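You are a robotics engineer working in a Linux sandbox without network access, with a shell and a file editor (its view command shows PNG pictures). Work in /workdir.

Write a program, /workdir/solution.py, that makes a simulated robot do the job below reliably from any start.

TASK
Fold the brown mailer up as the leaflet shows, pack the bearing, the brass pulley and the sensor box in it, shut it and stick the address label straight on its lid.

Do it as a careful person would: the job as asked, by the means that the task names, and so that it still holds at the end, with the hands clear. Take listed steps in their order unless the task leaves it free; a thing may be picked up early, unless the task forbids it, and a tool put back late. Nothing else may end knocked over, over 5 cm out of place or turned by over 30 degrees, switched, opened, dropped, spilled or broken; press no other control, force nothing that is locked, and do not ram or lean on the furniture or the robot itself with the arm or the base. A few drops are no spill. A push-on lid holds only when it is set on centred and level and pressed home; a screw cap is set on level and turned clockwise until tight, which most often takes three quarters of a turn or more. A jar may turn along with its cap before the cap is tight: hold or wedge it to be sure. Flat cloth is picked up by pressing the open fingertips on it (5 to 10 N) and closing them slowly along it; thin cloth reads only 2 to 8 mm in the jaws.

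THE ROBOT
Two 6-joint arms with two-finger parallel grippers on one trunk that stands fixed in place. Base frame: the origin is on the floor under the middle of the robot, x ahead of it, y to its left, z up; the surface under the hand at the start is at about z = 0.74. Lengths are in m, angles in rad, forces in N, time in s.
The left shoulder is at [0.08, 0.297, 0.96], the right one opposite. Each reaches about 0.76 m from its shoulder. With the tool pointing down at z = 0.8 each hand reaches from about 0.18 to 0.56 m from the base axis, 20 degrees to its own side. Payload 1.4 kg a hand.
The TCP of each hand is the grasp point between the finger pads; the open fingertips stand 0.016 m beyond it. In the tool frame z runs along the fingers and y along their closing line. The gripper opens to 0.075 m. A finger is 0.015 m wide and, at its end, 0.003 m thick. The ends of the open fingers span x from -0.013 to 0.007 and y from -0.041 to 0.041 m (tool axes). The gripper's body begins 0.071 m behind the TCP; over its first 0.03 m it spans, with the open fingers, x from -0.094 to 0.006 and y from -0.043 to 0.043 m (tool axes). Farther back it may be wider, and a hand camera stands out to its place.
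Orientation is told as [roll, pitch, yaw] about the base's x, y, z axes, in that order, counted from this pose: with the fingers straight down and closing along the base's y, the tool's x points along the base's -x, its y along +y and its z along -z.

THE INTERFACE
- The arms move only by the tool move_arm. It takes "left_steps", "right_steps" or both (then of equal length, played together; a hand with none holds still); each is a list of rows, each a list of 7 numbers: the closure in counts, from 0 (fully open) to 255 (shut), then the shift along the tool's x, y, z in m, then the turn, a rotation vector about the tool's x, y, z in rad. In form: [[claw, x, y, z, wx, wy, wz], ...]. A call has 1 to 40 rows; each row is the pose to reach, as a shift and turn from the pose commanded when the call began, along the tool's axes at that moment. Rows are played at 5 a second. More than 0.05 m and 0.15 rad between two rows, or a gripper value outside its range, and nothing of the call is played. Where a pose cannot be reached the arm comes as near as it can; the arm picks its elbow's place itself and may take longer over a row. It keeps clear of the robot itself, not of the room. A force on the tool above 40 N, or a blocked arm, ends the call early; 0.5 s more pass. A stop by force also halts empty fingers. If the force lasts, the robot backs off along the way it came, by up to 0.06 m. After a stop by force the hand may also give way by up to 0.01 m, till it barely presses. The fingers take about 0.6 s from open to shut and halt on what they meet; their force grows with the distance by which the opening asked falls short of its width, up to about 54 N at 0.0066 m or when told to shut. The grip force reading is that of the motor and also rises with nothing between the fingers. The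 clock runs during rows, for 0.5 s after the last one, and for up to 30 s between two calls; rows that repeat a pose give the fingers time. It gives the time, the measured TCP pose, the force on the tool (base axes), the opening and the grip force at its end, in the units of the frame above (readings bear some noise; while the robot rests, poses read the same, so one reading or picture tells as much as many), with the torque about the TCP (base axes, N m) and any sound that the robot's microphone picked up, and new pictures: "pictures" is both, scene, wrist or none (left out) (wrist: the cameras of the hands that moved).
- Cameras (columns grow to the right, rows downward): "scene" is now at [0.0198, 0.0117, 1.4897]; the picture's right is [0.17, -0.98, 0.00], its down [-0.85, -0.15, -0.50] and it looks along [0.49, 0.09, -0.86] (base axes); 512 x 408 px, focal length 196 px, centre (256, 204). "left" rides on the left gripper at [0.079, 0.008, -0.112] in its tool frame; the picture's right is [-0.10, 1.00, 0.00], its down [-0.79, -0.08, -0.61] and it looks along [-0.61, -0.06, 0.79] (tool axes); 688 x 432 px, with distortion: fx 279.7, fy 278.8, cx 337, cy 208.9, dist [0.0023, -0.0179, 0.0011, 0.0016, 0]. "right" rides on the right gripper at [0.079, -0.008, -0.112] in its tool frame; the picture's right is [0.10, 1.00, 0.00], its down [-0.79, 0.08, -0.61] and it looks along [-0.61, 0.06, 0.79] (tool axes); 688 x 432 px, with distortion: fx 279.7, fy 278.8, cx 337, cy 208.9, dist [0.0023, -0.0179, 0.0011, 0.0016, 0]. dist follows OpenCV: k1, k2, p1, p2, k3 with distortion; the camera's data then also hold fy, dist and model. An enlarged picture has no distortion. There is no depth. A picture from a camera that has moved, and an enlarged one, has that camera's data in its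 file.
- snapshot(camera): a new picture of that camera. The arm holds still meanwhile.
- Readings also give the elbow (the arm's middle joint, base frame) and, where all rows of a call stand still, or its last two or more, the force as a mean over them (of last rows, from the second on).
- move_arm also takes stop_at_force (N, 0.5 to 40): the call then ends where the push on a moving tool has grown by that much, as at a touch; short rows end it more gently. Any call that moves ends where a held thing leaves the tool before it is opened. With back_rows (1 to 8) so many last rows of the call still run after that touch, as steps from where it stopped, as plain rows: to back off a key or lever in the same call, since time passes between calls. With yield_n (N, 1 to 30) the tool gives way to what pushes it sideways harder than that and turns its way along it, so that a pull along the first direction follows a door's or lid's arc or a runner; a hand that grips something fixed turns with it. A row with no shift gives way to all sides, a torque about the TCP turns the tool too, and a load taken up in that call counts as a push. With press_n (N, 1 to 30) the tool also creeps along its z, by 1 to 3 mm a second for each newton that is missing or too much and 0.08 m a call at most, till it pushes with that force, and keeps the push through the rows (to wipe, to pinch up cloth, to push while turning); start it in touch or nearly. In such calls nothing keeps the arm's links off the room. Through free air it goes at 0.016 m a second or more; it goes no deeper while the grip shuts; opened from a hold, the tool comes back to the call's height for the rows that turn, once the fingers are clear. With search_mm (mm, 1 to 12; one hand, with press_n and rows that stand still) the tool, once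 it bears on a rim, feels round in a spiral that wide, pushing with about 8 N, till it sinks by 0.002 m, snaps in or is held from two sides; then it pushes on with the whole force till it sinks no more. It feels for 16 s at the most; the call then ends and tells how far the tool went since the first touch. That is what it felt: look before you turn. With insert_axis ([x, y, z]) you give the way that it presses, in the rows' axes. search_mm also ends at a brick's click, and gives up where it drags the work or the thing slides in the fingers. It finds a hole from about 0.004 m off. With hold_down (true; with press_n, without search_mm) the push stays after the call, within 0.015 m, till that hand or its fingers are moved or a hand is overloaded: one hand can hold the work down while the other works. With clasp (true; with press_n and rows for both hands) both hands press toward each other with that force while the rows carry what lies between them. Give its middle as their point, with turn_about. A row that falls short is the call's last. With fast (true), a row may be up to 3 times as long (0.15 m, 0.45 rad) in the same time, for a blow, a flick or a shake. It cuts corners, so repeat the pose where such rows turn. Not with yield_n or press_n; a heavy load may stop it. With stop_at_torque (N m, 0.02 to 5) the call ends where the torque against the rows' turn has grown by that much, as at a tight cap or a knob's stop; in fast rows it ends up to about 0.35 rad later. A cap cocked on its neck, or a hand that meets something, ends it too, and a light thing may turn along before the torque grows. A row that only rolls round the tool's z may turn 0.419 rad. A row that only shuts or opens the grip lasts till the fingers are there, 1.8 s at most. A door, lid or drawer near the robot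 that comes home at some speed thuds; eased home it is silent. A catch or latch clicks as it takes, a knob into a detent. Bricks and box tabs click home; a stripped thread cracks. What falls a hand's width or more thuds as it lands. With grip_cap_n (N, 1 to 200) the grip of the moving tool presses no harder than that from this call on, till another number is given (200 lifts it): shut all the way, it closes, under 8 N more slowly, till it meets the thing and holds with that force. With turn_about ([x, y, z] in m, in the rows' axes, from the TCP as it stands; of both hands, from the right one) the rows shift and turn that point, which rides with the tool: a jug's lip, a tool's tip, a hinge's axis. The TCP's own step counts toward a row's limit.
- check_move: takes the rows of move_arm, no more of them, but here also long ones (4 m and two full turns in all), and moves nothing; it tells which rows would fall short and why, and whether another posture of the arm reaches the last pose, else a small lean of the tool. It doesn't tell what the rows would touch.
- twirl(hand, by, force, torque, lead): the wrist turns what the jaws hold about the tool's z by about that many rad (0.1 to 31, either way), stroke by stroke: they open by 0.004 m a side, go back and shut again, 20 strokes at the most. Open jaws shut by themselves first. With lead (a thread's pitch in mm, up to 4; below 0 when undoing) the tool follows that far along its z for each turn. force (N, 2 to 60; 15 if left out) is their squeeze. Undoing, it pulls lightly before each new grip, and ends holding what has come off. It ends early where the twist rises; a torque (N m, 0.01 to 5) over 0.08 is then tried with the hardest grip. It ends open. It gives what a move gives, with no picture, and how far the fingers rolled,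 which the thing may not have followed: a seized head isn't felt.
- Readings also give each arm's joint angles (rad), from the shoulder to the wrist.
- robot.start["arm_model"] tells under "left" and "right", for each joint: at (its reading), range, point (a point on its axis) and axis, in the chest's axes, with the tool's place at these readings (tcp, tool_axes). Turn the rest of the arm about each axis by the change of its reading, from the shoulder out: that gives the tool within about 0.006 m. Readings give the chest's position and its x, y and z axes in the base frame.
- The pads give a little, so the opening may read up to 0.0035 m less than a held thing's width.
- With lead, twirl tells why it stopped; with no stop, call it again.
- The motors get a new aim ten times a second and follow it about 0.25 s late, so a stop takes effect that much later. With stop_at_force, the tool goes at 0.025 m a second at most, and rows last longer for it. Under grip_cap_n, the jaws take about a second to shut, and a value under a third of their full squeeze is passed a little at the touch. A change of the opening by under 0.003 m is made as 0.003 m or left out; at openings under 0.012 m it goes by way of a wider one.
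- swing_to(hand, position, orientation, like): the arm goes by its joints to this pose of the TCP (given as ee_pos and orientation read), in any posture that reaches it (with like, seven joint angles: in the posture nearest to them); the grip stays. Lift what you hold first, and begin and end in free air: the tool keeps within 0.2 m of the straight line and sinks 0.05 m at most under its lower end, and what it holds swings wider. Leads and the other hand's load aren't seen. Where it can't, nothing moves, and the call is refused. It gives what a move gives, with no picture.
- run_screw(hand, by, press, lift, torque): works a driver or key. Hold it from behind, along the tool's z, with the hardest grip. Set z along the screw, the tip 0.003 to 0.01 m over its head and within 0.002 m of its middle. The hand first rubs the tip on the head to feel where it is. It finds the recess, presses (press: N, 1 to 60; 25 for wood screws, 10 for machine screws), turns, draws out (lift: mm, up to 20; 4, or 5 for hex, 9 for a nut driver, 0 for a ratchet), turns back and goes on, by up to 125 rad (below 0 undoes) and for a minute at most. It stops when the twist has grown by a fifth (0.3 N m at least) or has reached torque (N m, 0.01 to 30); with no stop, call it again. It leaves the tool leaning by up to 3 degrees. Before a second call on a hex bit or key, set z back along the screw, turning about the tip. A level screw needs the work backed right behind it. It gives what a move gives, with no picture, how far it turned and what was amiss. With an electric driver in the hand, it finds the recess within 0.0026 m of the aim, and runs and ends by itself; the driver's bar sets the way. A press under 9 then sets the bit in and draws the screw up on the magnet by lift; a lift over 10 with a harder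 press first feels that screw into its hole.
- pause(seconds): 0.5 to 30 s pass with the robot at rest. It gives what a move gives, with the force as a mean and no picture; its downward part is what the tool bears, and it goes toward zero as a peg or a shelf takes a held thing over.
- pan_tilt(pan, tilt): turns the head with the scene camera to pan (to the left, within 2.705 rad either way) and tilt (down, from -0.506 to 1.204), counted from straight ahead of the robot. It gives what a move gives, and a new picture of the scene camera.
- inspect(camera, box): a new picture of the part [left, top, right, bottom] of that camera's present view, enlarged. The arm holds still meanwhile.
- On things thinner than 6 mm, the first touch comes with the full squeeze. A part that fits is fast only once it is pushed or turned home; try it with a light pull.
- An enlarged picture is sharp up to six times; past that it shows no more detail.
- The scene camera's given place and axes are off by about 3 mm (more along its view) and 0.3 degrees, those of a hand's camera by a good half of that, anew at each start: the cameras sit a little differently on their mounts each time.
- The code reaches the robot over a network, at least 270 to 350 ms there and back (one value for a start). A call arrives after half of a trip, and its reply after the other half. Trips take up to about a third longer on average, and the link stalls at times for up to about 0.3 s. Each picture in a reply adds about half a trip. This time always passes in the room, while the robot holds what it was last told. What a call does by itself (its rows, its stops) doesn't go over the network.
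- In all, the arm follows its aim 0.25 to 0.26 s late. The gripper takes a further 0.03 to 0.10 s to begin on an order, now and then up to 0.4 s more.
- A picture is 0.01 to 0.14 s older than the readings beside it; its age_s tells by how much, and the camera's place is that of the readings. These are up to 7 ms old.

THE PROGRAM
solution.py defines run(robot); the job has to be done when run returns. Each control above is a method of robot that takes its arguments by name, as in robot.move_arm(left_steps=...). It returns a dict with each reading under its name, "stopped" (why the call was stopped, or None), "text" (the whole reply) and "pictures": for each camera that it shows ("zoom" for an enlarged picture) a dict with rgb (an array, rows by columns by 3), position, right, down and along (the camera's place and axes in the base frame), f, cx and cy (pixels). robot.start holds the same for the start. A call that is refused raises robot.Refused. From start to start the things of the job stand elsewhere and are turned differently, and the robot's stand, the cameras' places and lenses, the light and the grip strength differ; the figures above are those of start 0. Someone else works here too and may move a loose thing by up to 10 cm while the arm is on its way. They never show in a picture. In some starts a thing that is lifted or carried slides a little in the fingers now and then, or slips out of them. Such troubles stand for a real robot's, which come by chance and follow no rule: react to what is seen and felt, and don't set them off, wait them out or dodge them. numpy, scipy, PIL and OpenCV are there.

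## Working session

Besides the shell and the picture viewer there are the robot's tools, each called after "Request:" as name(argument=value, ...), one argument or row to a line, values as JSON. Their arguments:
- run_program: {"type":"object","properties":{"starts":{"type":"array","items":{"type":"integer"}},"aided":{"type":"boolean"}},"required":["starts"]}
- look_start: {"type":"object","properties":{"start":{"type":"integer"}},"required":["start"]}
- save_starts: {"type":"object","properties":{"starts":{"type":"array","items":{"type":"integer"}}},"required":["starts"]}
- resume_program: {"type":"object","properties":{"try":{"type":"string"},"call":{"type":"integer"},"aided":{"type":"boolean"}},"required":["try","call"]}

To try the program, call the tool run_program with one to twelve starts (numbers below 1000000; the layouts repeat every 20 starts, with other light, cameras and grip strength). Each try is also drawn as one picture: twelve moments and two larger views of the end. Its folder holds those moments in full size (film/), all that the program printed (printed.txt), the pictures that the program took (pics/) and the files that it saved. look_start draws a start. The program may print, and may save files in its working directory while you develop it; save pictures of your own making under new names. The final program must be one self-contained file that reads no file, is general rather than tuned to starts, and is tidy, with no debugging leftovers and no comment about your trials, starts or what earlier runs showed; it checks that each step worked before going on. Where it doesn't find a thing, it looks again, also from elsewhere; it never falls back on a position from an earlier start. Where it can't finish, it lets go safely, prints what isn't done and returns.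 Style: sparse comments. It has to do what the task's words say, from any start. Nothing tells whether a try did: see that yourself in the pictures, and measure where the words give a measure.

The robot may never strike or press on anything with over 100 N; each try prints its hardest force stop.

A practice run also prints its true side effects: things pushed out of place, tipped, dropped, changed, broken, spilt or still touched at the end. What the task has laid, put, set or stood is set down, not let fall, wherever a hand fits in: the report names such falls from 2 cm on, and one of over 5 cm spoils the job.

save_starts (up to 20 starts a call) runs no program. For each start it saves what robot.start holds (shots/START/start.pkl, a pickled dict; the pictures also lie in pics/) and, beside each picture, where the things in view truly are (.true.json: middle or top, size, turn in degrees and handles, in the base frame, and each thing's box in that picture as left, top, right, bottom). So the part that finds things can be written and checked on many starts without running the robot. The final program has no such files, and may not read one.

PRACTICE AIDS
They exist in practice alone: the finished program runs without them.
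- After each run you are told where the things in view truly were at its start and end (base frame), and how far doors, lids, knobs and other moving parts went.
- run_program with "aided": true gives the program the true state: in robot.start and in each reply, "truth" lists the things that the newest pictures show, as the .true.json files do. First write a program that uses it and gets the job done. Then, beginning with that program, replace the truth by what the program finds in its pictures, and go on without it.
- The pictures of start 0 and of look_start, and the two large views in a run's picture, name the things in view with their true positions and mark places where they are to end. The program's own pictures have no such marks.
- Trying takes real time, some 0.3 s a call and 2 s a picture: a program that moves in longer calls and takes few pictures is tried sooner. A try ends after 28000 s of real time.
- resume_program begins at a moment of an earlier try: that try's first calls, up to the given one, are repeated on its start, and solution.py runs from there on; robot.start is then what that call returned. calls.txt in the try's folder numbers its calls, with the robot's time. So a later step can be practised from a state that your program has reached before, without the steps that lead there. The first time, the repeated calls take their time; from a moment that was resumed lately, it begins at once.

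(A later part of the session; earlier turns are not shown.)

Request:
run_program(
  starts=[131,133,140,132,135,137,138,139,146,141,143,144],
  aided=true,
)

```text
start 131: the program ran to its end; ended at 990 s after 375 calls; force stops 0; side effects: none; picture: runs/094_start131/film.png
truly, at the start (base frame, m): brown mailer middle [0.337, -0.068, 0.741], turned -50.0 degrees; bearing middle [0.559, 0.181, 0.749], turned -95.0 degrees; brown mailer inside top [0.34, -0.066, 0.743], turned -50.0 degrees; brass pulley middle [0.466, 0.296, 0.753], turned 82.0 degrees; sensor box middle [0.289, 0.284, 0.753], turned -6.0 degrees; address label middle [0.537, -0.418, 0.815], turned -69.0 degrees; brown mailer front wall middle [0.278, -0.118, 0.741], turned to 0.0 degrees (shut 90.0, open 0.0); brown mailer right front ear middle [0.347, -0.2, 0.741], turned to -0.0 degrees (shut 90.0, open 0.0); brown mailer right outer wall middle [0.411, -0.157, 0.741], turned to -0.0 degrees (shut 90.0, open 0.0); brown mailer right wall top middle [0.43, -0.18, 0.741], turned to -0.0 degrees (shut 90.0, open 0.0); brown mailer left front ear middle [0.21, -0.034, 0.741], turned to -0.0 degrees (shut 90.0, open 0.0); brown mailer right inner wall middle [0.448, -0.202, 0.741], turned to -0.0 degrees (shut 90.0, open 0.0); brown mailer back wall middle [0.398, -0.018, 0.741], turned to -0.0 degrees (shut 90.0, open 0.0); brown mailer right back ear middle [0.465, -0.102, 0.741], turned to 0.0 degrees (shut 90.0, open 0.0); brown mailer left outer wall middle [0.264, 0.02, 0.741], turned to -0.0 degrees (shut 90.0, open 0.0); brown mailer left wall top middle [0.245, 0.043, 0.741], turned to -0.0 degrees (shut 90.0, open 0.0)
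truly, at the end (base frame, m): brown mailer middle [0.447, 0.016, 0.741], turned -91.0 degrees; sensor box middle [0.45, 0.041, 0.756], turned -2.0 degrees; address label middle [0.442, -0.007, 0.794], turned -91.0 degrees; label feeder middle [0.578, -0.402, 0.777], turned -69.0 degrees
truly, parts that move: brown mailer front wall turns from 90 (shut) to 0 (open) degrees: 0 at the start, 0 to 137.6 on the way, 89.3 at the end; brown mailer right front ear turns from 90 (shut) to 0 (open) degrees: -0 at the start, -4.8 to 170.9 on the way, 89.4 at the end; brown mailer right outer wall turns from 90 (shut) to 0 (open) degrees: -0 at the start, -0 to 90.5 on the way, 89.5 at the end; brown mailer right wall top turns from 90 (shut) to 0 (open) degrees: -0 at the start, -9.2 to 112.3 on the way, 88 at the end; brown mailer left front ear turns from 90 (shut) to 0 (open) degrees: -0 at the start, -2.7 to 168.8 on the way, 89.4 at the end; brown mailer right inner wall turns from 90 (shut) to 0 (open) degrees: -0 at the start, -0.8 to 122 on the way, 91.2 at the end; brown mailer back wall turns from 90 (shut) to 0 (open) degrees: -0 at the start, -0 to 146.6 on the way, 91.2 at the end; brown mailer right back ear turns from 90 (shut) to 0 (open) degrees: 0 at the start, -20.4 to 168.5 on the way, 89.4 at the end

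start 133: the program ran to its end; ended at 951 s after 350 calls; force stops 1, the hardest at 40 N; side effects: none; picture: runs/094_start133/film.png
truly, at the start (base frame, m): brown mailer middle [0.419, 0.065, 0.741], turned 71.0 degrees; bearing middle [0.544, 0.304, 0.749], turned -10.0 degrees; brown mailer inside top [0.415, 0.066, 0.743], turned 71.0 degrees; brass pulley middle [0.537, 0.387, 0.753], turned 76.0 degrees; sensor box middle [0.458, 0.334, 0.753], turned 86.0 degrees; address label middle [0.375, -0.265, 0.815], turned -124.0 degrees; brown mailer left back ear middle [0.312, -0.013, 0.741], turned to 0.0 degrees (shut 90.0, open 0.0); brown mailer left lid wing middle [0.242, 0.023, 0.741], turned to 0.0 degrees (shut 90.0, open 0.0); brown mailer right lid wing middle [0.303, 0.205, 0.741], turned to 0.0 degrees (shut 90.0, open 0.0); brown mailer right back ear middle [0.381, 0.191, 0.741], turned to 0.0 degrees (shut 90.0, open 0.0); brown mailer left wall top middle [0.373, -0.073, 0.741], turned to -0.0 degrees (shut 90.0, open 0.0); brown mailer left outer wall middle [0.383, -0.044, 0.741], turned to -0.0 degrees (shut 90.0, open 0.0); brown mailer left inner wall middle [0.364, -0.1, 0.741], turned to 0.0 degrees (shut 90.0, open 0.0); brown mailer right inner wall middle [0.474, 0.229, 0.741], turned to -0.0 degrees (shut 90.0, open 0.0); brown mailer right wall top middle [0.465, 0.202, 0.741], turned to -0.0 degrees (shut 90.0, open 0.0); brown mailer right outer wall middle [0.456, 0.174, 0.741], turned to -0.0 degrees (shut 90.0, open 0.0)
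truly, at the end (base frame, m): brown mailer middle [0.445, 0.015, 0.741], turned -89.0 degrees; sensor box middle [0.444, 0.041, 0.756], turned 0.0 degrees; address label middle [0.447, -0.002, 0.794], turned -89.0 degrees; label feeder middle [0.412, -0.29, 0.777], turned -124.0 degrees
truly, parts that move: brown mailer left back ear turns from 90 (shut) to 0 (open) degrees: 0 at the start, -20.7 to 172 on the way, 89.4 at the end; brown mailer left lid wing turns from 90 (shut) to 0 (open) degrees: 0 at the start, -1.6 to 172 on the way, 103.3 at the end; brown mailer right lid wing turns from 90 (shut) to 0 (open) degrees: 0 at the start, -26.1 to 151.1 on the way, 88.8 at the end; brown mailer right back ear turns from 90 (shut) to 0 (open) degrees: 0 at the start, -20.7 to 160.1 on the way, 89.4 at the end; brown mailer left wall top turns from 90 (shut) to 0 (open) degrees: -0 at the start, -0 to 117.5 on the way, 94 at the end; brown mailer left outer wall turns from 90 (shut) to 0 (open) degrees: -0 at the start, -0.1 to 90.5 on the way, 89.5 at the end; brown mailer left inner wall turns from 90 (shut) to 0 (open) degrees: 0 at the start, 0 to 104.8 on the way, 85.2 at the end; brown mailer right inner wall turns from 90 (shut) to 0 (open) degrees: -0 at the start, -0.1 to 113.9 on the way, 94.9 at the end

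start 140: the program ran to its end; ended at 924 s after 347 calls; force stops 0; side effects: none; picture: runs/094_start140/film.png
truly, at the start (base frame, m): brown mailer middle [0.318, 0.12, 0.741], turned -90.0 degrees; bearing middle [0.358, 0.442, 0.749], turned 113.0 degrees; brown mailer inside top [0.322, 0.12, 0.743], turned -90.0 degrees; brass pulley middle [0.544, 0.384, 0.753], turned -2.0 degrees; sensor box middle [0.594, 0.257, 0.753], turned -125.0 degrees; address label middle [0.51, -0.261, 0.815], turned -101.0 degrees; brown mailer right front ear middle [0.242, 0.013, 0.741], turned to -0.0 degrees (shut 90.0, open 0.0); brown mailer right outer wall middle [0.318, 0.005, 0.741], turned to -0.0 degrees (shut 90.0, open 0.0); brown mailer right wall top middle [0.318, -0.025, 0.741], turned to -0.0 degrees (shut 90.0, open 0.0); brown mailer left inner wall middle [0.317, 0.294, 0.741], turned to -0.0 degrees (shut 90.0, open 0.0); brown mailer left wall top middle [0.317, 0.265, 0.741], turned to -0.0 degrees (shut 90.0, open 0.0); brown mailer right inner wall middle [0.319, -0.054, 0.741], turned to -0.0 degrees (shut 90.0, open 0.0); brown mailer left front ear middle [0.24, 0.227, 0.741], turned to -0.0 degrees (shut 90.0, open 0.0); brown mailer left outer wall middle [0.317, 0.235, 0.741], turned to -0.0 degrees (shut 90.0, open 0.0); brown mailer right back ear middle [0.395, 0.013, 0.741], turned to 0.0 degrees (shut 90.0, open 0.0); brown mailer front wall middle [0.24, 0.12, 0.741], turned to 0.0 degrees (shut 90.0, open 0.0)
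truly, at the end (base frame, m): brown mailer middle [0.444, 0.02, 0.741], turned -90.0 degrees; sensor box middle [0.441, 0.046, 0.756], turned -180.0 degrees; address label middle [0.442, -0.001, 0.794], turned -91.0 degrees; label feeder middle [0.553, -0.269, 0.777], turned -101.0 degrees
truly, parts that move: brown mailer right front ear turns from 90 (shut) to 0 (open) degrees: -0 at the start, -4.5 to 170.4 on the way, 89.4 at the end; brown mailer right outer wall turns from 90 (shut) to 0 (open) degrees: -0 at the start, -0 to 90.5 on the way, 89.5 at the end; brown mailer right wall top turns from 90 (shut) to 0 (open) degrees: -0 at the start, -0 to 131.4 on the way, 93.6 at the end; brown mailer left inner wall turns from 90 (shut) to 0 (open) degrees: -0 at the start, -0 to 105.5 on the way, 85.7 at the end; brown mailer left wall top turns from 90 (shut) to 0 (open) degrees: -0 at the start, -0 to 120.4 on the way, 93.5 at the end; brown mailer right inner wall turns from 90 (shut) to 0 (open) degrees: -0 at the start, -0 to 105.5 on the way, 85.6 at the end; brown mailer left front ear turns from 90 (shut) to 0 (open) degrees: -0 at the start, -1.3 to 163.2 on the way, 89.4 at the end; brown mailer left outer wall turns from 90 (shut) to 0 (open) degrees: -0 at the start, -3.4 to 90.6 on the way, 89.5 at the end

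start 132: the program ran to its end; ended at 949 s after 357 calls; force stops 0; side effects: none; picture: runs/094_start132/film.png
truly, at the start (base frame, m): brown mailer middle [0.537, -0.116, 0.741], turned 108.0 degrees; bearing middle [0.319, 0.286, 0.749], turned 115.0 degrees; brown mailer inside top [0.533, -0.117, 0.743], turned 108.0 degrees; brass pulley middle [0.33, 0.053, 0.753], turned 26.0 degrees; sensor box middle [0.347, 0.17, 0.753], turned 17.0 degrees; address label middle [0.369, -0.385, 0.815], turned -101.0 degrees; brown mailer tuck flap middle [0.321, -0.187, 0.741], turned to -0.0 degrees (shut 90.0, open 0.0); brown mailer lid middle [0.39, -0.164, 0.741], turned to -0.0 degrees (shut 90.0, open 0.0); brown mailer left lid wing middle [0.419, -0.256, 0.741], turned to 0.0 degrees (shut 90.0, open 0.0); brown mailer right lid wing middle [0.359, -0.073, 0.741], turned to 0.0 degrees (shut 90.0, open 0.0); brown mailer back wall middle [0.462, -0.14, 0.741], turned to -0.0 degrees (shut 90.0, open 0.0); label feeder middle [0.412, -0.393, 0.777], turned -101.0 degrees; brown mailer left back ear middle [0.497, -0.242, 0.741], turned to 0.0 degrees (shut 90.0, open 0.0); brown mailer right inner wall middle [0.482, 0.049, 0.741], turned to -0.0 degrees (shut 90.0, open 0.0); brown mailer right back ear middle [0.43, -0.038, 0.741], turned to 0.0 degrees (shut 90.0, open 0.0); brown mailer right wall top middle [0.491, 0.022, 0.741], turned to -0.0 degrees (shut 90.0, open 0.0)
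truly, at the end (base frame, m): brown mailer middle [0.441, 0.019, 0.741], turned -89.0 degrees; sensor box middle [0.441, 0.045, 0.756], turned 0.0 degrees; address label middle [0.438, 0.0, 0.794], turned -89.0 degrees; label feeder middle [0.412, -0.393, 0.777], turned -101.0 degrees
truly, parts that move: brown mailer tuck flap turns from 90 (shut) to 0 (open) degrees: -0 at the start, -0.2 to 120.3 on the way, 88 at the end; brown mailer lid turns from 90 (shut) to 0 (open) degrees: -0 at the start, -3 to 91.5 on the way, 91.5 at the end; brown mailer left lid wing turns from 90 (shut) to 0 (open) degrees: 0 at the start, -1.5 to 172 on the way, 103.3 at the end; brown mailer right lid wing turns from 90 (shut) to 0 (open) degrees: 0 at the start, -24.8 to 155.3 on the way, 88.8 at the end; brown mailer back wall turns from 90 (shut) to 0 (open) degrees: -0 at the start, -0.1 to 146 on the way, 91.2 at the end; brown mailer left back ear turns from 90 (shut) to 0 (open) degrees: 0 at the start, -18.9 to 172 on the way, 89.4 at the end; brown mailer right inner wall turns from 90 (shut) to 0 (open) degrees: -0 at the start, -0 to 114 on the way, 87.7 at the end; brown mailer right back ear turns from 90 (shut) to 0 (open) degrees: 0 at the start, -18.9 to 160.7 on the way, 89.4 at the end

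start 135: the program ran to its end; ended at 870 s after 337 calls; force stops 0; side effects: none; picture: runs/094_start135/film.png
truly, at the start (base frame, m): brown mailer middle [0.376, -0.044, 0.741], turned -72.0 degrees; bearing middle [0.571, 0.165, 0.749], turned -95.0 degrees; brown mailer inside top [0.38, -0.043, 0.743], turned -72.0 degrees; brass pulley middle [0.432, 0.278, 0.753], turned -55.0 degrees; sensor box middle [0.386, 0.443, 0.753], turned 29.0 degrees; address label middle [0.444, -0.347, 0.815], turned -67.0 degrees; brown mailer front wall middle [0.303, -0.068, 0.741], turned to 0.0 degrees (shut 90.0, open 0.0); brown mailer right front ear middle [0.337, -0.17, 0.741], turned to -0.0 degrees (shut 90.0, open 0.0); brown mailer right outer wall middle [0.412, -0.154, 0.741], turned to -0.0 degrees (shut 90.0, open 0.0); brown mailer right wall top middle [0.421, -0.182, 0.741], turned to -0.0 degrees (shut 90.0, open 0.0); brown mailer left front ear middle [0.271, 0.034, 0.741], turned to -0.0 degrees (shut 90.0, open 0.0); brown mailer back wall middle [0.451, -0.02, 0.741], turned to -0.0 degrees (shut 90.0, open 0.0); brown mailer left outer wall middle [0.341, 0.065, 0.741], turned to -0.0 degrees (shut 90.0, open 0.0); brown mailer right inner wall middle [0.43, -0.21, 0.741], turned to -0.0 degrees (shut 90.0, open 0.0); brown mailer left inner wall middle [0.323, 0.121, 0.741], turned to -0.0 degrees (shut 90.0, open 0.0); brown mailer right back ear middle [0.482, -0.123, 0.741], turned to 0.0 degrees (shut 90.0, open 0.0)
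truly, at the end (base frame, m): brown mailer middle [0.445, 0.019, 0.741], turned -90.0 degrees; sensor box middle [0.446, 0.046, 0.756], turned 1.0 degrees; address label middle [0.451, -0.001, 0.794], turned -88.0 degrees; label feeder middle [0.484, -0.33, 0.777], turned -67.0 degrees
truly, parts that move: brown mailer front wall turns from 90 (shut) to 0 (open) degrees: 0 at the start, 0 to 137.1 on the way, 89.3 at the end; brown mailer right front ear turns from 90 (shut) to 0 (open) degrees: -0 at the start, -4 to 167.7 on the way, 89.4 at the end; brown mailer right outer wall turns from 90 (shut) to 0 (open) degrees: -0 at the start, -0 to 90.5 on the way, 89.5 at the end; brown mailer right wall top turns from 90 (shut) to 0 (open) degrees: -0 at the start, -0.3 to 117.8 on the way, 82.5 at the end; brown mailer left front ear turns from 90 (shut) to 0 (open) degrees: -0 at the start, -1.6 to 169.1 on the way, 89.4 at the end; brown mailer back wall turns from 90 (shut) to 0 (open) degrees: -0 at the start, -0 to 146.7 on the way, 91.2 at the end; brown mailer left outer wall turns from 90 (shut) to 0 (open) degrees: -0 at the start, -0.1 to 90.5 on the way, 89.5 at the end; brown mailer right inner wall turns from 90 (shut) to 0 (open) degrees: -0 at the start, -0.2 to 119.9 on the way, 96.6 at the end

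start 137: the program ran to its end; ended at 855 s after 333 calls; force stops 0; side effects: none; picture: runs/094_start137/film.png
truly, at the start (base frame, m): brown mailer middle [0.46, -0.059, 0.741], turned -116.0 degrees; bearing middle [0.401, 0.122, 0.749], turned -140.0 degrees; brown mailer inside top [0.463, -0.061, 0.743], turned -116.0 degrees; brass pulley middle [0.635, 0.004, 0.753], turned -34.0 degrees; sensor box middle [0.509, 0.178, 0.753], turned -152.0 degrees; address label middle [0.421, -0.449, 0.815], turned -119.0 degrees; brown mailer right front ear middle [0.344, -0.122, 0.741], turned to -0.0 degrees (shut 90.0, open 0.0); brown mailer right wall top middle [0.396, -0.19, 0.741], turned to -0.0 degrees (shut 90.0, open 0.0); brown mailer right inner wall middle [0.384, -0.216, 0.741], turned to -0.0 degrees (shut 90.0, open 0.0); brown mailer right outer wall middle [0.409, -0.163, 0.741], turned to -0.0 degrees (shut 90.0, open 0.0); brown mailer front wall middle [0.39, -0.025, 0.741], turned to 0.0 degrees (shut 90.0, open 0.0); brown mailer right back ear middle [0.482, -0.189, 0.741], turned to 0.0 degrees (shut 90.0, open 0.0); brown mailer back wall middle [0.53, -0.094, 0.741], turned to -0.0 degrees (shut 90.0, open 0.0); brown mailer left front ear middle [0.437, 0.071, 0.741], turned to -0.0 degrees (shut 90.0, open 0.0); brown mailer right lid wing middle [0.557, -0.214, 0.741], turned to 0.0 degrees (shut 90.0, open 0.0); brown mailer left outer wall middle [0.51, 0.044, 0.741], turned to -0.0 degrees (shut 90.0, open 0.0)
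truly, at the end (base frame, m): brown mailer middle [0.455, 0.018, 0.741], turned -92.0 degrees; sensor box middle [0.462, 0.039, 0.756], turned 178.0 degrees; address label middle [0.453, -0.006, 0.794], turned -93.0 degrees; label feeder middle [0.459, -0.47, 0.777], turned -119.0 degrees
truly, parts that move: brown mailer right front ear turns from 90 (shut) to 0 (open) degrees: -0 at the start, -6.6 to 172 on the way, 89.4 at the end; brown mailer right wall top turns from 90 (shut) to 0 (open) degrees: -0 at the start, -0 to 117.2 on the way, 86 at the end; brown mailer right inner wall turns from 90 (shut) to 0 (open) degrees: -0 at the start, -0.1 to 107.5 on the way, 93.2 at the end; brown mailer right outer wall turns from 90 (shut) to 0 (open) degrees: -0 at the start, -0 to 90.5 on the way, 89.5 at the end; brown mailer front wall turns from 90 (shut) to 0 (open) degrees: 0 at the start, 0 to 137 on the way, 89.3 at the end; brown mailer right back ear turns from 90 (shut) to 0 (open) degrees: 0 at the start, -21.8 to 164.8 on the way, 89.4 at the end; brown mailer back wall turns from 90 (shut) to 0 (open) degrees: -0 at the start, -0 to 147.3 on the way, 91.2 at the end; brown mailer left front ear turns from 90 (shut) to 0 (open) degrees: -0 at the start, -1.4 to 167.7 on the way, 89.4 at the end

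start 138: the program ran to its end; ended at 995 s after 377 calls; force stops 0; side effects: none; picture: runs/094_start138/film.png
truly, at the start (base frame, m): brown mailer middle [0.463, -0.136, 0.741], turned -98.0 degrees; bearing middle [0.497, 0.151, 0.749], turned 111.0 degrees; brown mailer inside top [0.467, -0.137, 0.743], turned -98.0 degrees; brass pulley middle [0.304, 0.092, 0.753], turned -101.0 degrees; sensor box middle [0.448, 0.278, 0.753], turned -25.0 degrees; address label middle [0.414, -0.437, 0.815], turned -114.0 degrees; brown mailer right front ear middle [0.373, -0.232, 0.741], turned to -0.0 degrees (shut 90.0, open 0.0); brown mailer front wall middle [0.386, -0.126, 0.741], turned to 0.0 degrees (shut 90.0, open 0.0); brown mailer right outer wall middle [0.447, -0.25, 0.741], turned to -0.0 degrees (shut 90.0, open 0.0); brown mailer right wall top middle [0.443, -0.28, 0.741], turned to -0.0 degrees (shut 90.0, open 0.0); brown mailer right inner wall middle [0.44, -0.308, 0.741], turned to -0.0 degrees (shut 90.0, open 0.0); brown mailer left front ear middle [0.401, -0.02, 0.741], turned to -0.0 degrees (shut 90.0, open 0.0); brown mailer right back ear middle [0.524, -0.252, 0.741], turned to 0.0 degrees (shut 90.0, open 0.0); brown mailer back wall middle [0.54, -0.146, 0.741], turned to -0.0 degrees (shut 90.0, open 0.0); brown mailer left outer wall middle [0.478, -0.022, 0.741], turned to -0.0 degrees (shut 90.0, open 0.0); brown mailer left wall top middle [0.482, 0.008, 0.741], turned to -0.0 degrees (shut 90.0, open 0.0)
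truly, at the end (base frame, m): brown mailer middle [0.437, 0.011, 0.741], turned -91.0 degrees; sensor box middle [0.436, 0.035, 0.756], turned -1.0 degrees; address label middle [0.434, -0.016, 0.794], turned -91.0 degrees; label feeder middle [0.454, -0.455, 0.777], turned -114.0 degrees
truly, parts that move: brown mailer right front ear turns from 90 (shut) to 0 (open) degrees: -0 at the start, -3.3 to 171.9 on the way, 89.4 at the end; brown mailer front wall turns from 90 (shut) to 0 (open) degrees: 0 at the start, 0 to 136.9 on the way, 89.3 at the end; brown mailer right outer wall turns from 90 (shut) to 0 (open) degrees: -0 at the start, -0 to 91.8 on the way, 89.5 at the end; brown mailer right wall top turns from 90 (shut) to 0 (open) degrees: -0 at the start, -14 to 111.6 on the way, 86.8 at the end; brown mailer right inner wall turns from 90 (shut) to 0 (open) degrees: -0 at the start, -0 to 125 on the way, 92.4 at the end; brown mailer left front ear turns from 90 (shut) to 0 (open) degrees: -0 at the start, -1.4 to 167 on the way, 89.4 at the end; brown mailer right back ear turns from 90 (shut) to 0 (open) degrees: 0 at the start, -24.5 to 167.4 on the way, 89.4 at the end; brown mailer back wall turns from 90 (shut) to 0 (open) degrees: -0 at the start, -0 to 148.3 on the way, 91.2 at the end

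start 139: the program ran to its end; ended at 140 s after 70 calls; force stops 0; side effects: brass pulley was let fall 4 cm into its place; picture: runs/094_start139/film.png
truly, at the start (base frame, m): brown mailer middle [0.434, -0.057, 0.741], turned -99.0 degrees; bearing middle [0.551, 0.275, 0.749], turned 12.0 degrees; brown mailer inside top [0.438, -0.057, 0.743], turned -99.0 degrees; brass pulley middle [0.432, 0.259, 0.753], turned -34.0 degrees; sensor box middle [0.557, 0.128, 0.753], turned 171.0 degrees; address label middle [0.53, -0.34, 0.815], turned -106.0 degrees; brown mailer right front ear middle [0.342, -0.151, 0.741], turned to -0.0 degrees (shut 90.0, open 0.0); brown mailer front wall middle [0.358, -0.044, 0.741], turned to 0.0 degrees (shut 90.0, open 0.0); brown mailer right outer wall middle [0.416, -0.17, 0.741], turned to -0.0 degrees (shut 90.0, open 0.0); brown mailer right wall top middle [0.411, -0.2, 0.741], turned to -0.0 degrees (shut 90.0, open 0.0); brown mailer right inner wall middle [0.407, -0.228, 0.741], turned to -0.0 degrees (shut 90.0, open 0.0); brown mailer right back ear middle [0.493, -0.175, 0.741], turned to 0.0 degrees (shut 90.0, open 0.0); brown mailer left front ear middle [0.376, 0.061, 0.741], turned to -0.0 degrees (shut 90.0, open 0.0); brown mailer back wall middle [0.512, -0.069, 0.741], turned to -0.0 degrees (shut 90.0, open 0.0); brown mailer left outer wall middle [0.453, 0.057, 0.741], turned to -0.0 degrees (shut 90.0, open 0.0); brown mailer left wall top middle [0.457, 0.086, 0.741], turned to -0.0 degrees (shut 90.0, open 0.0)
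truly, at the end (base frame, m): brown mailer middle [0.434, -0.057, 0.741], turned -99.0 degrees; bearing middle [0.551, 0.275, 0.749], turned 12.0 degrees; brown mailer inside top [0.438, -0.057, 0.743], turned -99.0 degrees; brass pulley middle [0.492, 0.332, 0.753], turned -159.0 degrees; sensor box middle [0.512, 0.454, 0.753], turned -180.0 degrees; address label middle [0.53, -0.34, 0.815], turned -106.0 degrees; brown mailer right inner wall middle [0.407, -0.228, 0.741], turned to -0.0 degrees (shut 90.0, open 0.0); label feeder middle [0.572, -0.352, 0.777], turned -106.0 degrees; brown mailer right wall top middle [0.411, -0.2, 0.741], turned to -0.0 degrees (shut 90.0, open 0.0)
truly, parts that move: brown mailer right front ear turns from 90 (shut) to 0 (open) degrees: -0 at the start, -0 to -0 on the way, -0 at the end; brown mailer front wall turns from 90 (shut) to 0 (open) degrees: 0 at the start, 0 to 0 on the way, 0 at the end; brown mailer right outer wall turns from 90 (shut) to 0 (open) degrees: -0 at the start, -0 to -0 on the way, -0 at the end; brown mailer right wall top turns from 90 (shut) to 0 (open) degrees: -0 at the start, -0 to -0 on the way, -0 at the end; brown mailer right inner wall turns from 90 (shut) to 0 (open) degrees: -0 at the start, -0 to -0 on the way, -0 at the end; brown mailer right back ear turns from 90 (shut) to 0 (open) degrees: 0 at the start, 0 to 0 on the way, 0 at the end; brown mailer left front ear turns from 90 (shut) to 0 (open) degrees: -0 at the start, -0 to -0 on the way, -0 at the end; brown mailer back wall turns from 90 (shut) to 0 (open) degrees: -0 at the start, -0 to -0 on the way, -0 at the end

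start 146: the program ran to its end; ended at 955 s after 367 calls; force stops 2, the hardest at 40 N; side effects: none; picture: runs/094_start146/film.png
truly, at the start (base frame, m): brown mailer middle [0.325, -0.153, 0.741], turned -30.0 degrees; bearing middle [0.208, 0.188, 0.749], turned -131.0 degrees; brown mailer inside top [0.327, -0.15, 0.743], turned -30.0 degrees; brass pulley middle [0.488, 0.132, 0.753], turned 132.0 degrees; sensor box middle [0.344, 0.209, 0.753], turned -94.0 degrees; address label middle [0.289, -0.435, 0.815], turned -121.0 degrees; brown mailer left lid wing middle [0.32, 0.029, 0.741], turned to 0.0 degrees (shut 90.0, open 0.0); brown mailer tuck flap middle [0.44, 0.043, 0.741], turned to -0.0 degrees (shut 90.0, open 0.0); brown mailer left back ear middle [0.271, -0.033, 0.741], turned to 0.0 degrees (shut 90.0, open 0.0); brown mailer lid middle [0.403, -0.02, 0.741], turned to -0.0 degrees (shut 90.0, open 0.0); brown mailer back wall middle [0.365, -0.086, 0.741], turned to -0.0 degrees (shut 90.0, open 0.0); brown mailer front wall middle [0.286, -0.22, 0.741], turned to 0.0 degrees (shut 90.0, open 0.0); brown mailer left outer wall middle [0.226, -0.095, 0.741], turned to -0.0 degrees (shut 90.0, open 0.0); brown mailer left front ear middle [0.194, -0.165, 0.741], turned to -0.0 degrees (shut 90.0, open 0.0); brown mailer left wall top middle [0.2, -0.08, 0.741], turned to -0.0 degrees (shut 90.0, open 0.0); brown mailer left inner wall middle [0.175, -0.066, 0.741], turned to -0.0 degrees (shut 90.0, open 0.0)
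truly, at the end (base frame, m): brown mailer middle [0.448, 0.024, 0.741], turned -91.0 degrees; sensor box middle [0.449, 0.052, 0.756], turned 179.0 degrees; address label middle [0.448, 0.007, 0.794], turned -89.0 degrees; label feeder middle [0.327, -0.457, 0.777], turned -121.0 degrees
truly, parts that move: brown mailer left lid wing turns from 90 (shut) to 0 (open) degrees: 0 at the start, -0.3 to 172 on the way, 103.3 at the end; brown mailer tuck flap turns from 90 (shut) to 0 (open) degrees: -0 at the start, -0.4 to 140.6 on the way, 88.1 at the end; brown mailer left back ear turns from 90 (shut) to 0 (open) degrees: 0 at the start, -22.7 to 171.8 on the way, 89.4 at the end; brown mailer lid turns from 90 (shut) to 0 (open) degrees: -0 at the start, -4.4 to 91.5 on the way, 91.4 at the end; brown mailer back wall turns from 90 (shut) to 0 (open) degrees: -0 at the start, -0.3 to 147.6 on the way, 91.2 at the end; brown mailer front wall turns from 90 (shut) to 0 (open) degrees: 0 at the start, 0 to 137 on the way, 89.3 at the end; brown mailer left outer wall turns from 90 (shut) to 0 (open) degrees: -0 at the start, -0.1 to 90.6 on the way, 89.5 at the end; brown mailer left front ear turns from 90 (shut) to 0 (open) degrees: -0 at the start, -1.4 to 171.5 on the way, 89.4 at the end

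start 141: the program ran to its end; ended at 877 s after 323 calls; force stops 0; side effects: none; picture: runs/094_start141/film.png
truly, at the start (base frame, m): brown mailer middle [0.371, -0.027, 0.741], turned -99.0 degrees; bearing middle [0.399, 0.262, 0.749], turned -117.0 degrees; brown mailer inside top [0.375, -0.028, 0.743], turned -99.0 degrees; brass pulley middle [0.486, 0.278, 0.753], turned -111.0 degrees; sensor box middle [0.547, 0.115, 0.753], turned 149.0 degrees; address label middle [0.46, -0.329, 0.815], turned -91.0 degrees; brown mailer left inner wall middle [0.399, 0.144, 0.741], turned to -0.0 degrees (shut 90.0, open 0.0); brown mailer right front ear middle [0.278, -0.121, 0.741], turned to -0.0 degrees (shut 90.0, open 0.0); brown mailer left wall top middle [0.394, 0.116, 0.741], turned to -0.0 degrees (shut 90.0, open 0.0); brown mailer left front ear middle [0.313, 0.091, 0.741], turned to -0.0 degrees (shut 90.0, open 0.0); brown mailer front wall middle [0.294, -0.015, 0.741], turned to 0.0 degrees (shut 90.0, open 0.0); brown mailer left outer wall middle [0.389, 0.086, 0.741], turned to -0.0 degrees (shut 90.0, open 0.0); brown mailer right outer wall middle [0.353, -0.141, 0.741], turned to -0.0 degrees (shut 90.0, open 0.0); brown mailer right wall top middle [0.348, -0.17, 0.741], turned to -0.0 degrees (shut 90.0, open 0.0); brown mailer right inner wall middle [0.343, -0.199, 0.741], turned to -0.0 degrees (shut 90.0, open 0.0); brown mailer left back ear middle [0.464, 0.066, 0.741], turned to 0.0 degrees (shut 90.0, open 0.0)
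truly, at the end (base frame, m): brown mailer middle [0.446, 0.016, 0.741], turned -92.0 degrees; sensor box middle [0.449, 0.041, 0.756], turned 179.0 degrees; address label middle [0.443, -0.007, 0.794], turned -93.0 degrees; label feeder middle [0.504, -0.33, 0.777], turned -91.0 degrees
truly, parts that move: brown mailer left inner wall turns from 90 (shut) to 0 (open) degrees: -0 at the start, -0 to 102.8 on the way, 97.3 at the end; brown mailer right front ear turns from 90 (shut) to 0 (open) degrees: -0 at the start, -6.3 to 169.1 on the way, 89.4 at the end; brown mailer left wall top turns from 90 (shut) to 0 (open) degrees: -0 at the start, -0 to 123.7 on the way, 81.8 at the end; brown mailer left front ear turns from 90 (shut) to 0 (open) degrees: -0 at the start, -1.3 to 166.8 on the way, 89.4 at the end; brown mailer front wall turns from 90 (shut) to 0 (open) degrees: 0 at the start, 0 to 136.9 on the way, 89.3 at the end; brown mailer left outer wall turns from 90 (shut) to 0 (open) degrees: -0 at the start, -1.5 to 90.6 on the way, 89.5 at the end; brown mailer right outer wall turns from 90 (shut) to 0 (open) degrees: -0 at the start, -0 to 90.5 on the way, 89.5 at the end; brown mailer right wall top turns from 90 (shut) to 0 (open) degrees: -0 at the start, -0.5 to 122.6 on the way, 87.9 at the end

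start 143: the program ran to its end; ended at 625 s after 208 calls; force stops 1, the hardest at 40 N; side effects: none; picture: runs/094_start143/film.png
truly, at the start (base frame, m): brown mailer middle [0.346, 0.071, 0.741], turned -114.0 degrees; bearing middle [0.548, 0.307, 0.749], turned -101.0 degrees; brown mailer inside top [0.35, 0.07, 0.743], turned -114.0 degrees; brass pulley middle [0.403, 0.308, 0.753], turned -56.0 degrees; sensor box middle [0.528, 0.426, 0.753], turned 89.0 degrees; address label middle [0.527, -0.27, 0.815], turned -124.0 degrees; brown mailer left front ear middle [0.32, 0.2, 0.741], turned to -0.0 degrees (shut 90.0, open 0.0); brown mailer right wall top middle [0.287, -0.061, 0.741], turned to -0.0 degrees (shut 90.0, open 0.0); brown mailer right inner wall middle [0.275, -0.087, 0.741], turned to -0.0 degrees (shut 90.0, open 0.0); brown mailer right outer wall middle [0.299, -0.034, 0.741], turned to -0.0 degrees (shut 90.0, open 0.0); brown mailer right front ear middle [0.232, 0.005, 0.741], turned to -0.0 degrees (shut 90.0, open 0.0); brown mailer left inner wall middle [0.417, 0.23, 0.741], turned to -0.0 degrees (shut 90.0, open 0.0); brown mailer left wall top middle [0.405, 0.204, 0.741], turned to -0.0 degrees (shut 90.0, open 0.0); brown mailer right back ear middle [0.372, -0.058, 0.741], turned to 0.0 degrees (shut 90.0, open 0.0); brown mailer left outer wall middle [0.393, 0.176, 0.741], turned to -0.0 degrees (shut 90.0, open 0.0); brown mailer front wall middle [0.275, 0.103, 0.741], turned to 0.0 degrees (shut 90.0, open 0.0)
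truly, at the end (base frame, m): brown mailer middle [0.401, 0.075, 0.741], turned -89.0 degrees; bearing middle [0.548, 0.307, 0.749], turned -101.0 degrees; brown mailer inside top [0.405, 0.075, 0.743], turned -89.0 degrees; sensor box middle [0.528, 0.426, 0.753], turned 89.0 degrees; brown mailer left inner wall middle [0.398, 0.249, 0.743], turned to -0.0 degrees (shut 90.0, open 0.0); brown mailer left front ear middle [0.34, 0.181, 0.765], turned to -0.9 degrees (shut 90.0, open 0.0); brown mailer left wall top middle [0.398, 0.22, 0.742], turned to 0.7 degrees (shut 90.0, open 0.0); brown mailer left lid wing middle [0.472, 0.172, 0.843], turned to 0.6 degrees (shut 90.0, open 0.0); brown mailer left outer wall middle [0.399, 0.19, 0.742], turned to 0.9 degrees (shut 90.0, open 0.0); label feeder middle [0.563, -0.295, 0.777], turned -124.0 degrees
truly, parts that move: brown mailer left front ear turns from 90 (shut) to 0 (open) degrees: -0 at the start, -1.5 to 0.1 on the way, -0.9 at the end; brown mailer right wall top turns from 90 (shut) to 0 (open) degrees: -0 at the start, -22 to 48.3 on the way, 2.8 at the end; brown mailer right inner wall turns from 90 (shut) to 0 (open) degrees: -0 at the start, -8.3 to 13.1 on the way, 1.4 at the end; brown mailer right outer wall turns from 90 (shut) to 0 (open) degrees: -0 at the start, -0 to 91.1 on the way, 50.5 at the end; brown mailer right front ear turns from 90 (shut) to 0 (open) degrees: -0 at the start, -3.3 to 171.9 on the way, 89.8 at the end; brown mailer left inner wall turns from 90 (shut) to 0 (open) degrees: -0 at the start, -0 to 0.1 on the way, -0 at the end; brown mailer left wall top turns from 90 (shut) to 0 (open) degrees: -0 at the start, -0 to 1.1 on the way, 0.7 at the end; brown mailer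 right back ear turns from 90 (shut) to 0 (open) degrees: 0 at the start, -21.4 to 166 on the way, 86.2 at the end

start 144: the program ran to its end; ended at 918 s after 344 calls; force stops 0; side effects: none; picture: runs/094_start144/film.png
truly, at the start (base frame, m): brown mailer middle [0.414, 0.144, 0.741], turned -146.0 degrees; bearing middle [0.24, 0.222, 0.749], turned 39.0 degrees; brown mailer inside top [0.416, 0.141, 0.743], turned -146.0 degrees; brass pulley middle [0.338, 0.364, 0.753], turned -146.0 degrees; sensor box middle [0.463, 0.382, 0.753], turned -165.0 degrees; address label middle [0.395, -0.251, 0.815], turned -87.0 degrees; brown mailer right inner wall middle [0.27, 0.046, 0.741], turned to -0.0 degrees (shut 90.0, open 0.0); brown mailer right wall top middle [0.294, 0.063, 0.741], turned to -0.0 degrees (shut 90.0, open 0.0); brown mailer right outer wall middle [0.319, 0.079, 0.741], turned to -0.0 degrees (shut 90.0, open 0.0); brown mailer right back ear middle [0.368, 0.02, 0.741], turned to 0.0 degrees (shut 90.0, open 0.0); brown mailer left front ear middle [0.46, 0.268, 0.741], turned to -0.0 degrees (shut 90.0, open 0.0); brown mailer front wall middle [0.37, 0.208, 0.741], turned to 0.0 degrees (shut 90.0, open 0.0); brown mailer right lid wing middle [0.422, -0.038, 0.741], turned to 0.0 degrees (shut 90.0, open 0.0); brown mailer right front ear middle [0.282, 0.147, 0.741], turned to -0.0 degrees (shut 90.0, open 0.0); brown mailer left outer wall middle [0.509, 0.209, 0.741], turned to -0.0 degrees (shut 90.0, open 0.0); brown mailer back wall middle [0.458, 0.08, 0.741], turned to -0.0 degrees (shut 90.0, open 0.0)
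truly, at the end (base frame, m): brown mailer middle [0.44, 0.016, 0.741], turned -91.0 degrees; sensor box middle [0.438, 0.042, 0.756], turned -180.0 degrees; address label middle [0.439, -0.001, 0.794], turned -90.0 degrees; label feeder middle [0.439, -0.249, 0.777], turned -87.0 degrees
truly, parts that move: brown mailer right inner wall turns from 90 (shut) to 0 (open) degrees: -0 at the start, -1.1 to 110.2 on the way, 96.3 at the end; brown mailer right wall top turns from 90 (shut) to 0 (open) degrees: -0 at the start, -0 to 108.2 on the way, 82.9 at the end; brown mailer right outer wall turns from 90 (shut) to 0 (open) degrees: -0 at the start, -0 to 90.6 on the way, 89.5 at the end; brown mailer right back ear turns from 90 (shut) to 0 (open) degrees: 0 at the start, -23.6 to 161.8 on the way, 89.4 at the end; brown mailer left front ear turns from 90 (shut) to 0 (open) degrees: -0 at the start, -2.5 to 168.7 on the way, 89.4 at the end; brown mailer front wall turns from 90 (shut) to 0 (open) degrees: 0 at the start, 0 to 137.5 on the way, 89.2 at the end; brown mailer right lid wing turns from 90 (shut) to 0 (open) degrees: 0 at the start, -28.4 to 156.8 on the way, 88.8 at the end; brown mailer right front ear turns from 90 (shut) to 0 (open) degrees: -0 at the start, -4.1 to 167.5 on the way, 89.4 at the end
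```

```bash
cd /workdir; for d in runs/094_*; do echo "## $d: $(grep -iE 'fail|not done|Traceback' $d/log.txt $d/printed.txt | head -2 | cut -c1-200)"; done; ./lg 094 'stuck label|!!' | cut -c1-220
```

```text
## runs/094_start131: 
## runs/094_start132: 
## runs/094_start133: 
## runs/094_start135: 
## runs/094_start137: 
## runs/094_start138: 
## runs/094_start139: runs/094_start139/log.txt:FAILED the pulley cannot be found
## runs/094_start140: 
## runs/094_start141: 
## runs/094_start143: runs/094_start143/log.txt:FAILED a side wall does not latch
## runs/094_start144: 
## runs/094_start146: 
## 094_start131
!! stopped in row 7 (right hand): the held thing left the tool; the commanded pose is now the 6 of 7 []
!! stopped in row 6 (right hand): the held thing left the tool; the commanded pose is now the 5 of 8 []
!! stopped in row 8 (right hand): the held thing left the tool; the commanded pose is now the 7 of 8 []
!! stopped in row 7 (right hand): the held thing left the tool; the commanded pose is now the 6 of 8 []
!! stopped in row 7 (right hand): the held thing left the tool; the commanded pose is now the 6 of 8 []
!! -1 of 6 ['left : row 1 (row 1: the arm would meet the other arm; short by 0.003 m and 0.017 rad)']
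!! 0 of 6 ['left : row 2 (row 2: the arm would meet the other arm; short by 0.013 m and 0.052 rad)']
!! -1 of 6 ['left : row 1 (row 1: the arm would meet the other arm; short by 0.01 m and 0.035 rad)']
!! stopped in row 6 (right hand): the held thing left the tool; the commanded pose is now the 5 of 7 []
373 stuck label 0.77 (441 -6) err(-1 1 0) tilt 3 at [23. -3.] askew -0.2
## 094_start132
!! stopped in row 7 (right hand): the held thing left the tool; the commanded pose is now the 6 of 8 []
!! 0 of 6 ['left : row 2 (row 2: the arm would meet the other arm; short by 0.007 m and 0.017 rad)']
355 stuck label 0.82 (443 1) err(5 1 0) tilt 3 at [19. -2.] askew 0.3
## 094_start133
!! 19 of 22 ["left : row 21 (row 21: the arm would meet the robot's body; short by 0.011 m and 0.0 rad)"]
!! stopped in row 8 (right hand): the held thing left the tool; the commanded pose is now the 7 of 8 []
!! 0 of 6 ['left : row 2 (row 2: the arm would meet the other arm; short by 0.013 m and 0.052 rad)']
!! stopped in row 24 (left hand): the force on the tool passed its limit at 40 N (the reading 63 of 87 []
348 stuck label 0.78 (450 3) err(3 5 0) tilt 3 at [17. 3.] askew 0.1
## 094_start135
!! 0 of 14 ["left : row 2 (row 2: the arm would meet the robot's body; short by 0.005 m and 0.0 rad)"]
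!! stopped in row 8 (right hand): the held thing left the tool; the commanded pose is now the 7 of 8 []
!! stopped in row 7 (right hand): the held thing left the tool; the commanded pose is now the 6 of 7 []
!! stopped in row 12 (right hand): the held thing left the tool; the commanded pose is now th 11 of 21 []
!! stopped in row 6 (right hand): the held thing left the tool; the commanded pose is now the 5 of 8 []
335 stuck label 0.81 (454 -1) err(3 0 0) tilt 3 at [19. 7.] askew 1.8
## 094_start137
!! stopped in row 7 (right hand): the held thing left the tool; the commanded pose is now the 6 of 8 []
331 stuck label 0.74 (447 -7) err(-6 -1 0) tilt 3 at [24. 0.] askew -1.0
## 094_start138
!! stopped in row 7 (right hand): the held thing left the tool; the commanded pose is now the 6 of 7 []
!! stopped in row 6 (right hand): the held thing left the tool; the commanded pose is now the 5 of 8 []
!! stopped in row 7 (right hand): the held thing left the tool; the commanded pose is now the 6 of 8 []
!! 13 of 23 ["rightn: row 15 (row 15: the arm would meet the robot's body; short by 0.017 m and 0.052 rad)"]
!! stopped in row 7 (right hand): the held thing left the tool; the commanded pose is now the 6 of 8 []
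!! 13 of 23 ["rightn: row 15 (row 15: the arm would meet the robot's body; short by 0.016 m and 0.052 rad)"]
!! stopped in row 6 (right hand): the held thing left the tool; the commanded pose is now the 5 of 6 []
!! stopped in row 6 (right hand): the held thing left the tool; the commanded pose is now the 5 of 7 []
375 stuck label 0.75 (444 -11) err(10 5 0) tilt 3 at [27. -1.] askew -0.2
## 094_start139
!! stopped in row 8 (left hand): the held thing left the tool; the commanded pose is now the 7 of 8 []
## 094_start140
!! stopped in row 6 (right hand): the held thing left the tool; the commanded pose is now the 5 of 8 []
345 stuck label 0.74 (449 -4) err(7 -3 0) tilt 3 at [22. -1.] askew -1.3
## 094_start141
!! stopped in row 7 (right hand): the held thing left the tool; the commanded pose is now the 6 of 7 []
321 stuck label 0.80 (443 -8) err(0 -1 0) tilt 3 at [23. -2.] askew -1.3
## 094_start143
!! stopped in row 4 (right hand): the force on the tool passed its limit at 40 N (the reading 3 of 12 []
!! stopped in row 8 (right hand): the held thing left the tool; the commanded pose is now the 7 of 8 []
!! stopped in row 23 (right hand): the held thing left the tool; the commanded pose is now th 22 of 23 []
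## 094_start144
!! stopped in row 6 (right hand): the held thing left the tool; the commanded pose is now the 5 of 8 []
342 stuck label 0.72 (444 1) err(5 2 0) tilt 3 at [17. 0.] askew 0.8
## 094_start146
!! 22 of 24 ["left : row 24 (row 24: the arm would meet the robot's body; short by 0.024 m and 0.0 rad)"]
!! stopped in row 6 (left hand): the force on the tool passed its limit at 40 N (the readings 5 of 23 []
!! 18 of 20 ["left : row 20 (row 20: the arm would meet the robot's body; short by 0.023 m and 0.0 rad)"]
!! stopped in row 6 (left hand): the force on the tool passed its limit at 40 N (the readings 5 of 19 []
!! 29 of 33 ["left : row 31 (row 31: the arm would meet the robot's body; short by 0.004 m and 0.017 rad)"]
!! stopped in row 7 (right hand): the held thing left the tool; the commanded pose is now the 6 of 8 []
365 stuck label 0.79 (446 0) err(-2 -7 -1) tilt 3 at [17. 2.] askew 1.1
```

```bash
cd /workdir; ./lg 094_start139 | cut -c1-220
```

```text
## 094_start139
 4 look (432 -59 -99) seen 0.90 err(-2 -2 0.1) | 
 6 look (432 -59 -99) seen 0.89 err(-2 -2 0.1) | 
 12 bearing 0.89 (549 273) err(-2 -2) tilt 0 
 12 pulley 0.77 (431 259) err(-1 0) tilt 0 
 12 sensor box 0.86 (555 127) err(-2 -1 0) tilt 0 
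 12 label 0.92 (529 -343) err(-1 -3 0) tilt 0 
== survey: call 13 sim 27 real 74
 18 look (432 -59 -99) seen 0.88 err(-2 -2 0.1) | 
cal [3, 3] [-0.7 0.6 -1.8 1.4 -0.5 2.3] [ 0.9 -3.2 4.5 -6. -1.1 0.1] [-8.2 -0.6 -0.1]
== cal: call 19 sim 50 real 139
places {'walls': '350 30 -90', 'right': '405 30 -90', 'left': '405 -10 -90', 'lid': '410 15 -90'} space 18 18 18 pivot 391 30 leaflet 700 -8 -100 edges 248 560
== plan: call 19 sim 50 real 140
 22 pulley 0.62 (433 263) err(1 4) tilt 0 space 62 grip [ 0. 15. 0. 0.08]
 26 [66] shut: l(317 -51 4) e(-1 -2 -2) g41 F(0 0 2)
 28 [69] lifted: l(318 -50 41) e(0 -1 -1) g41 F(0 1 -2)
!! stopped in row 8 (left hand): the held thing left the tool; the commanded pose is now the 7 of 8 []
 30 [74] parked [0.44 0.36] False: l(415 -54 48) e(0 0 0) g1 F(-1 0 0)
 34 sensor box 0.85 (555 131) err(-2 3 0) tilt 0 space 11 grip [351. 15. 0. 0.08]
 39 [93] shut: l(209 91 10) e(1 -1 -2) g44 F(0 0 0)
 41 [96] lifted: l(207 92 50) e(0 0 1) g44 F(-1 7 0)
 43 [102] parked [0.5 0.46] True: l(525 -13 54) e(1 2 5) g44 F(0 -2 0)
 46 look (432 -59 -99) seen 0.88 err(-2 -2 0.1) | 
 66 bearing 1.01 (549 273) err(-2 -2) tilt 0 
 66 pulley 0.63 (495 335) err(3 3) tilt 180 
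FAILED the pulley cannot be found
```

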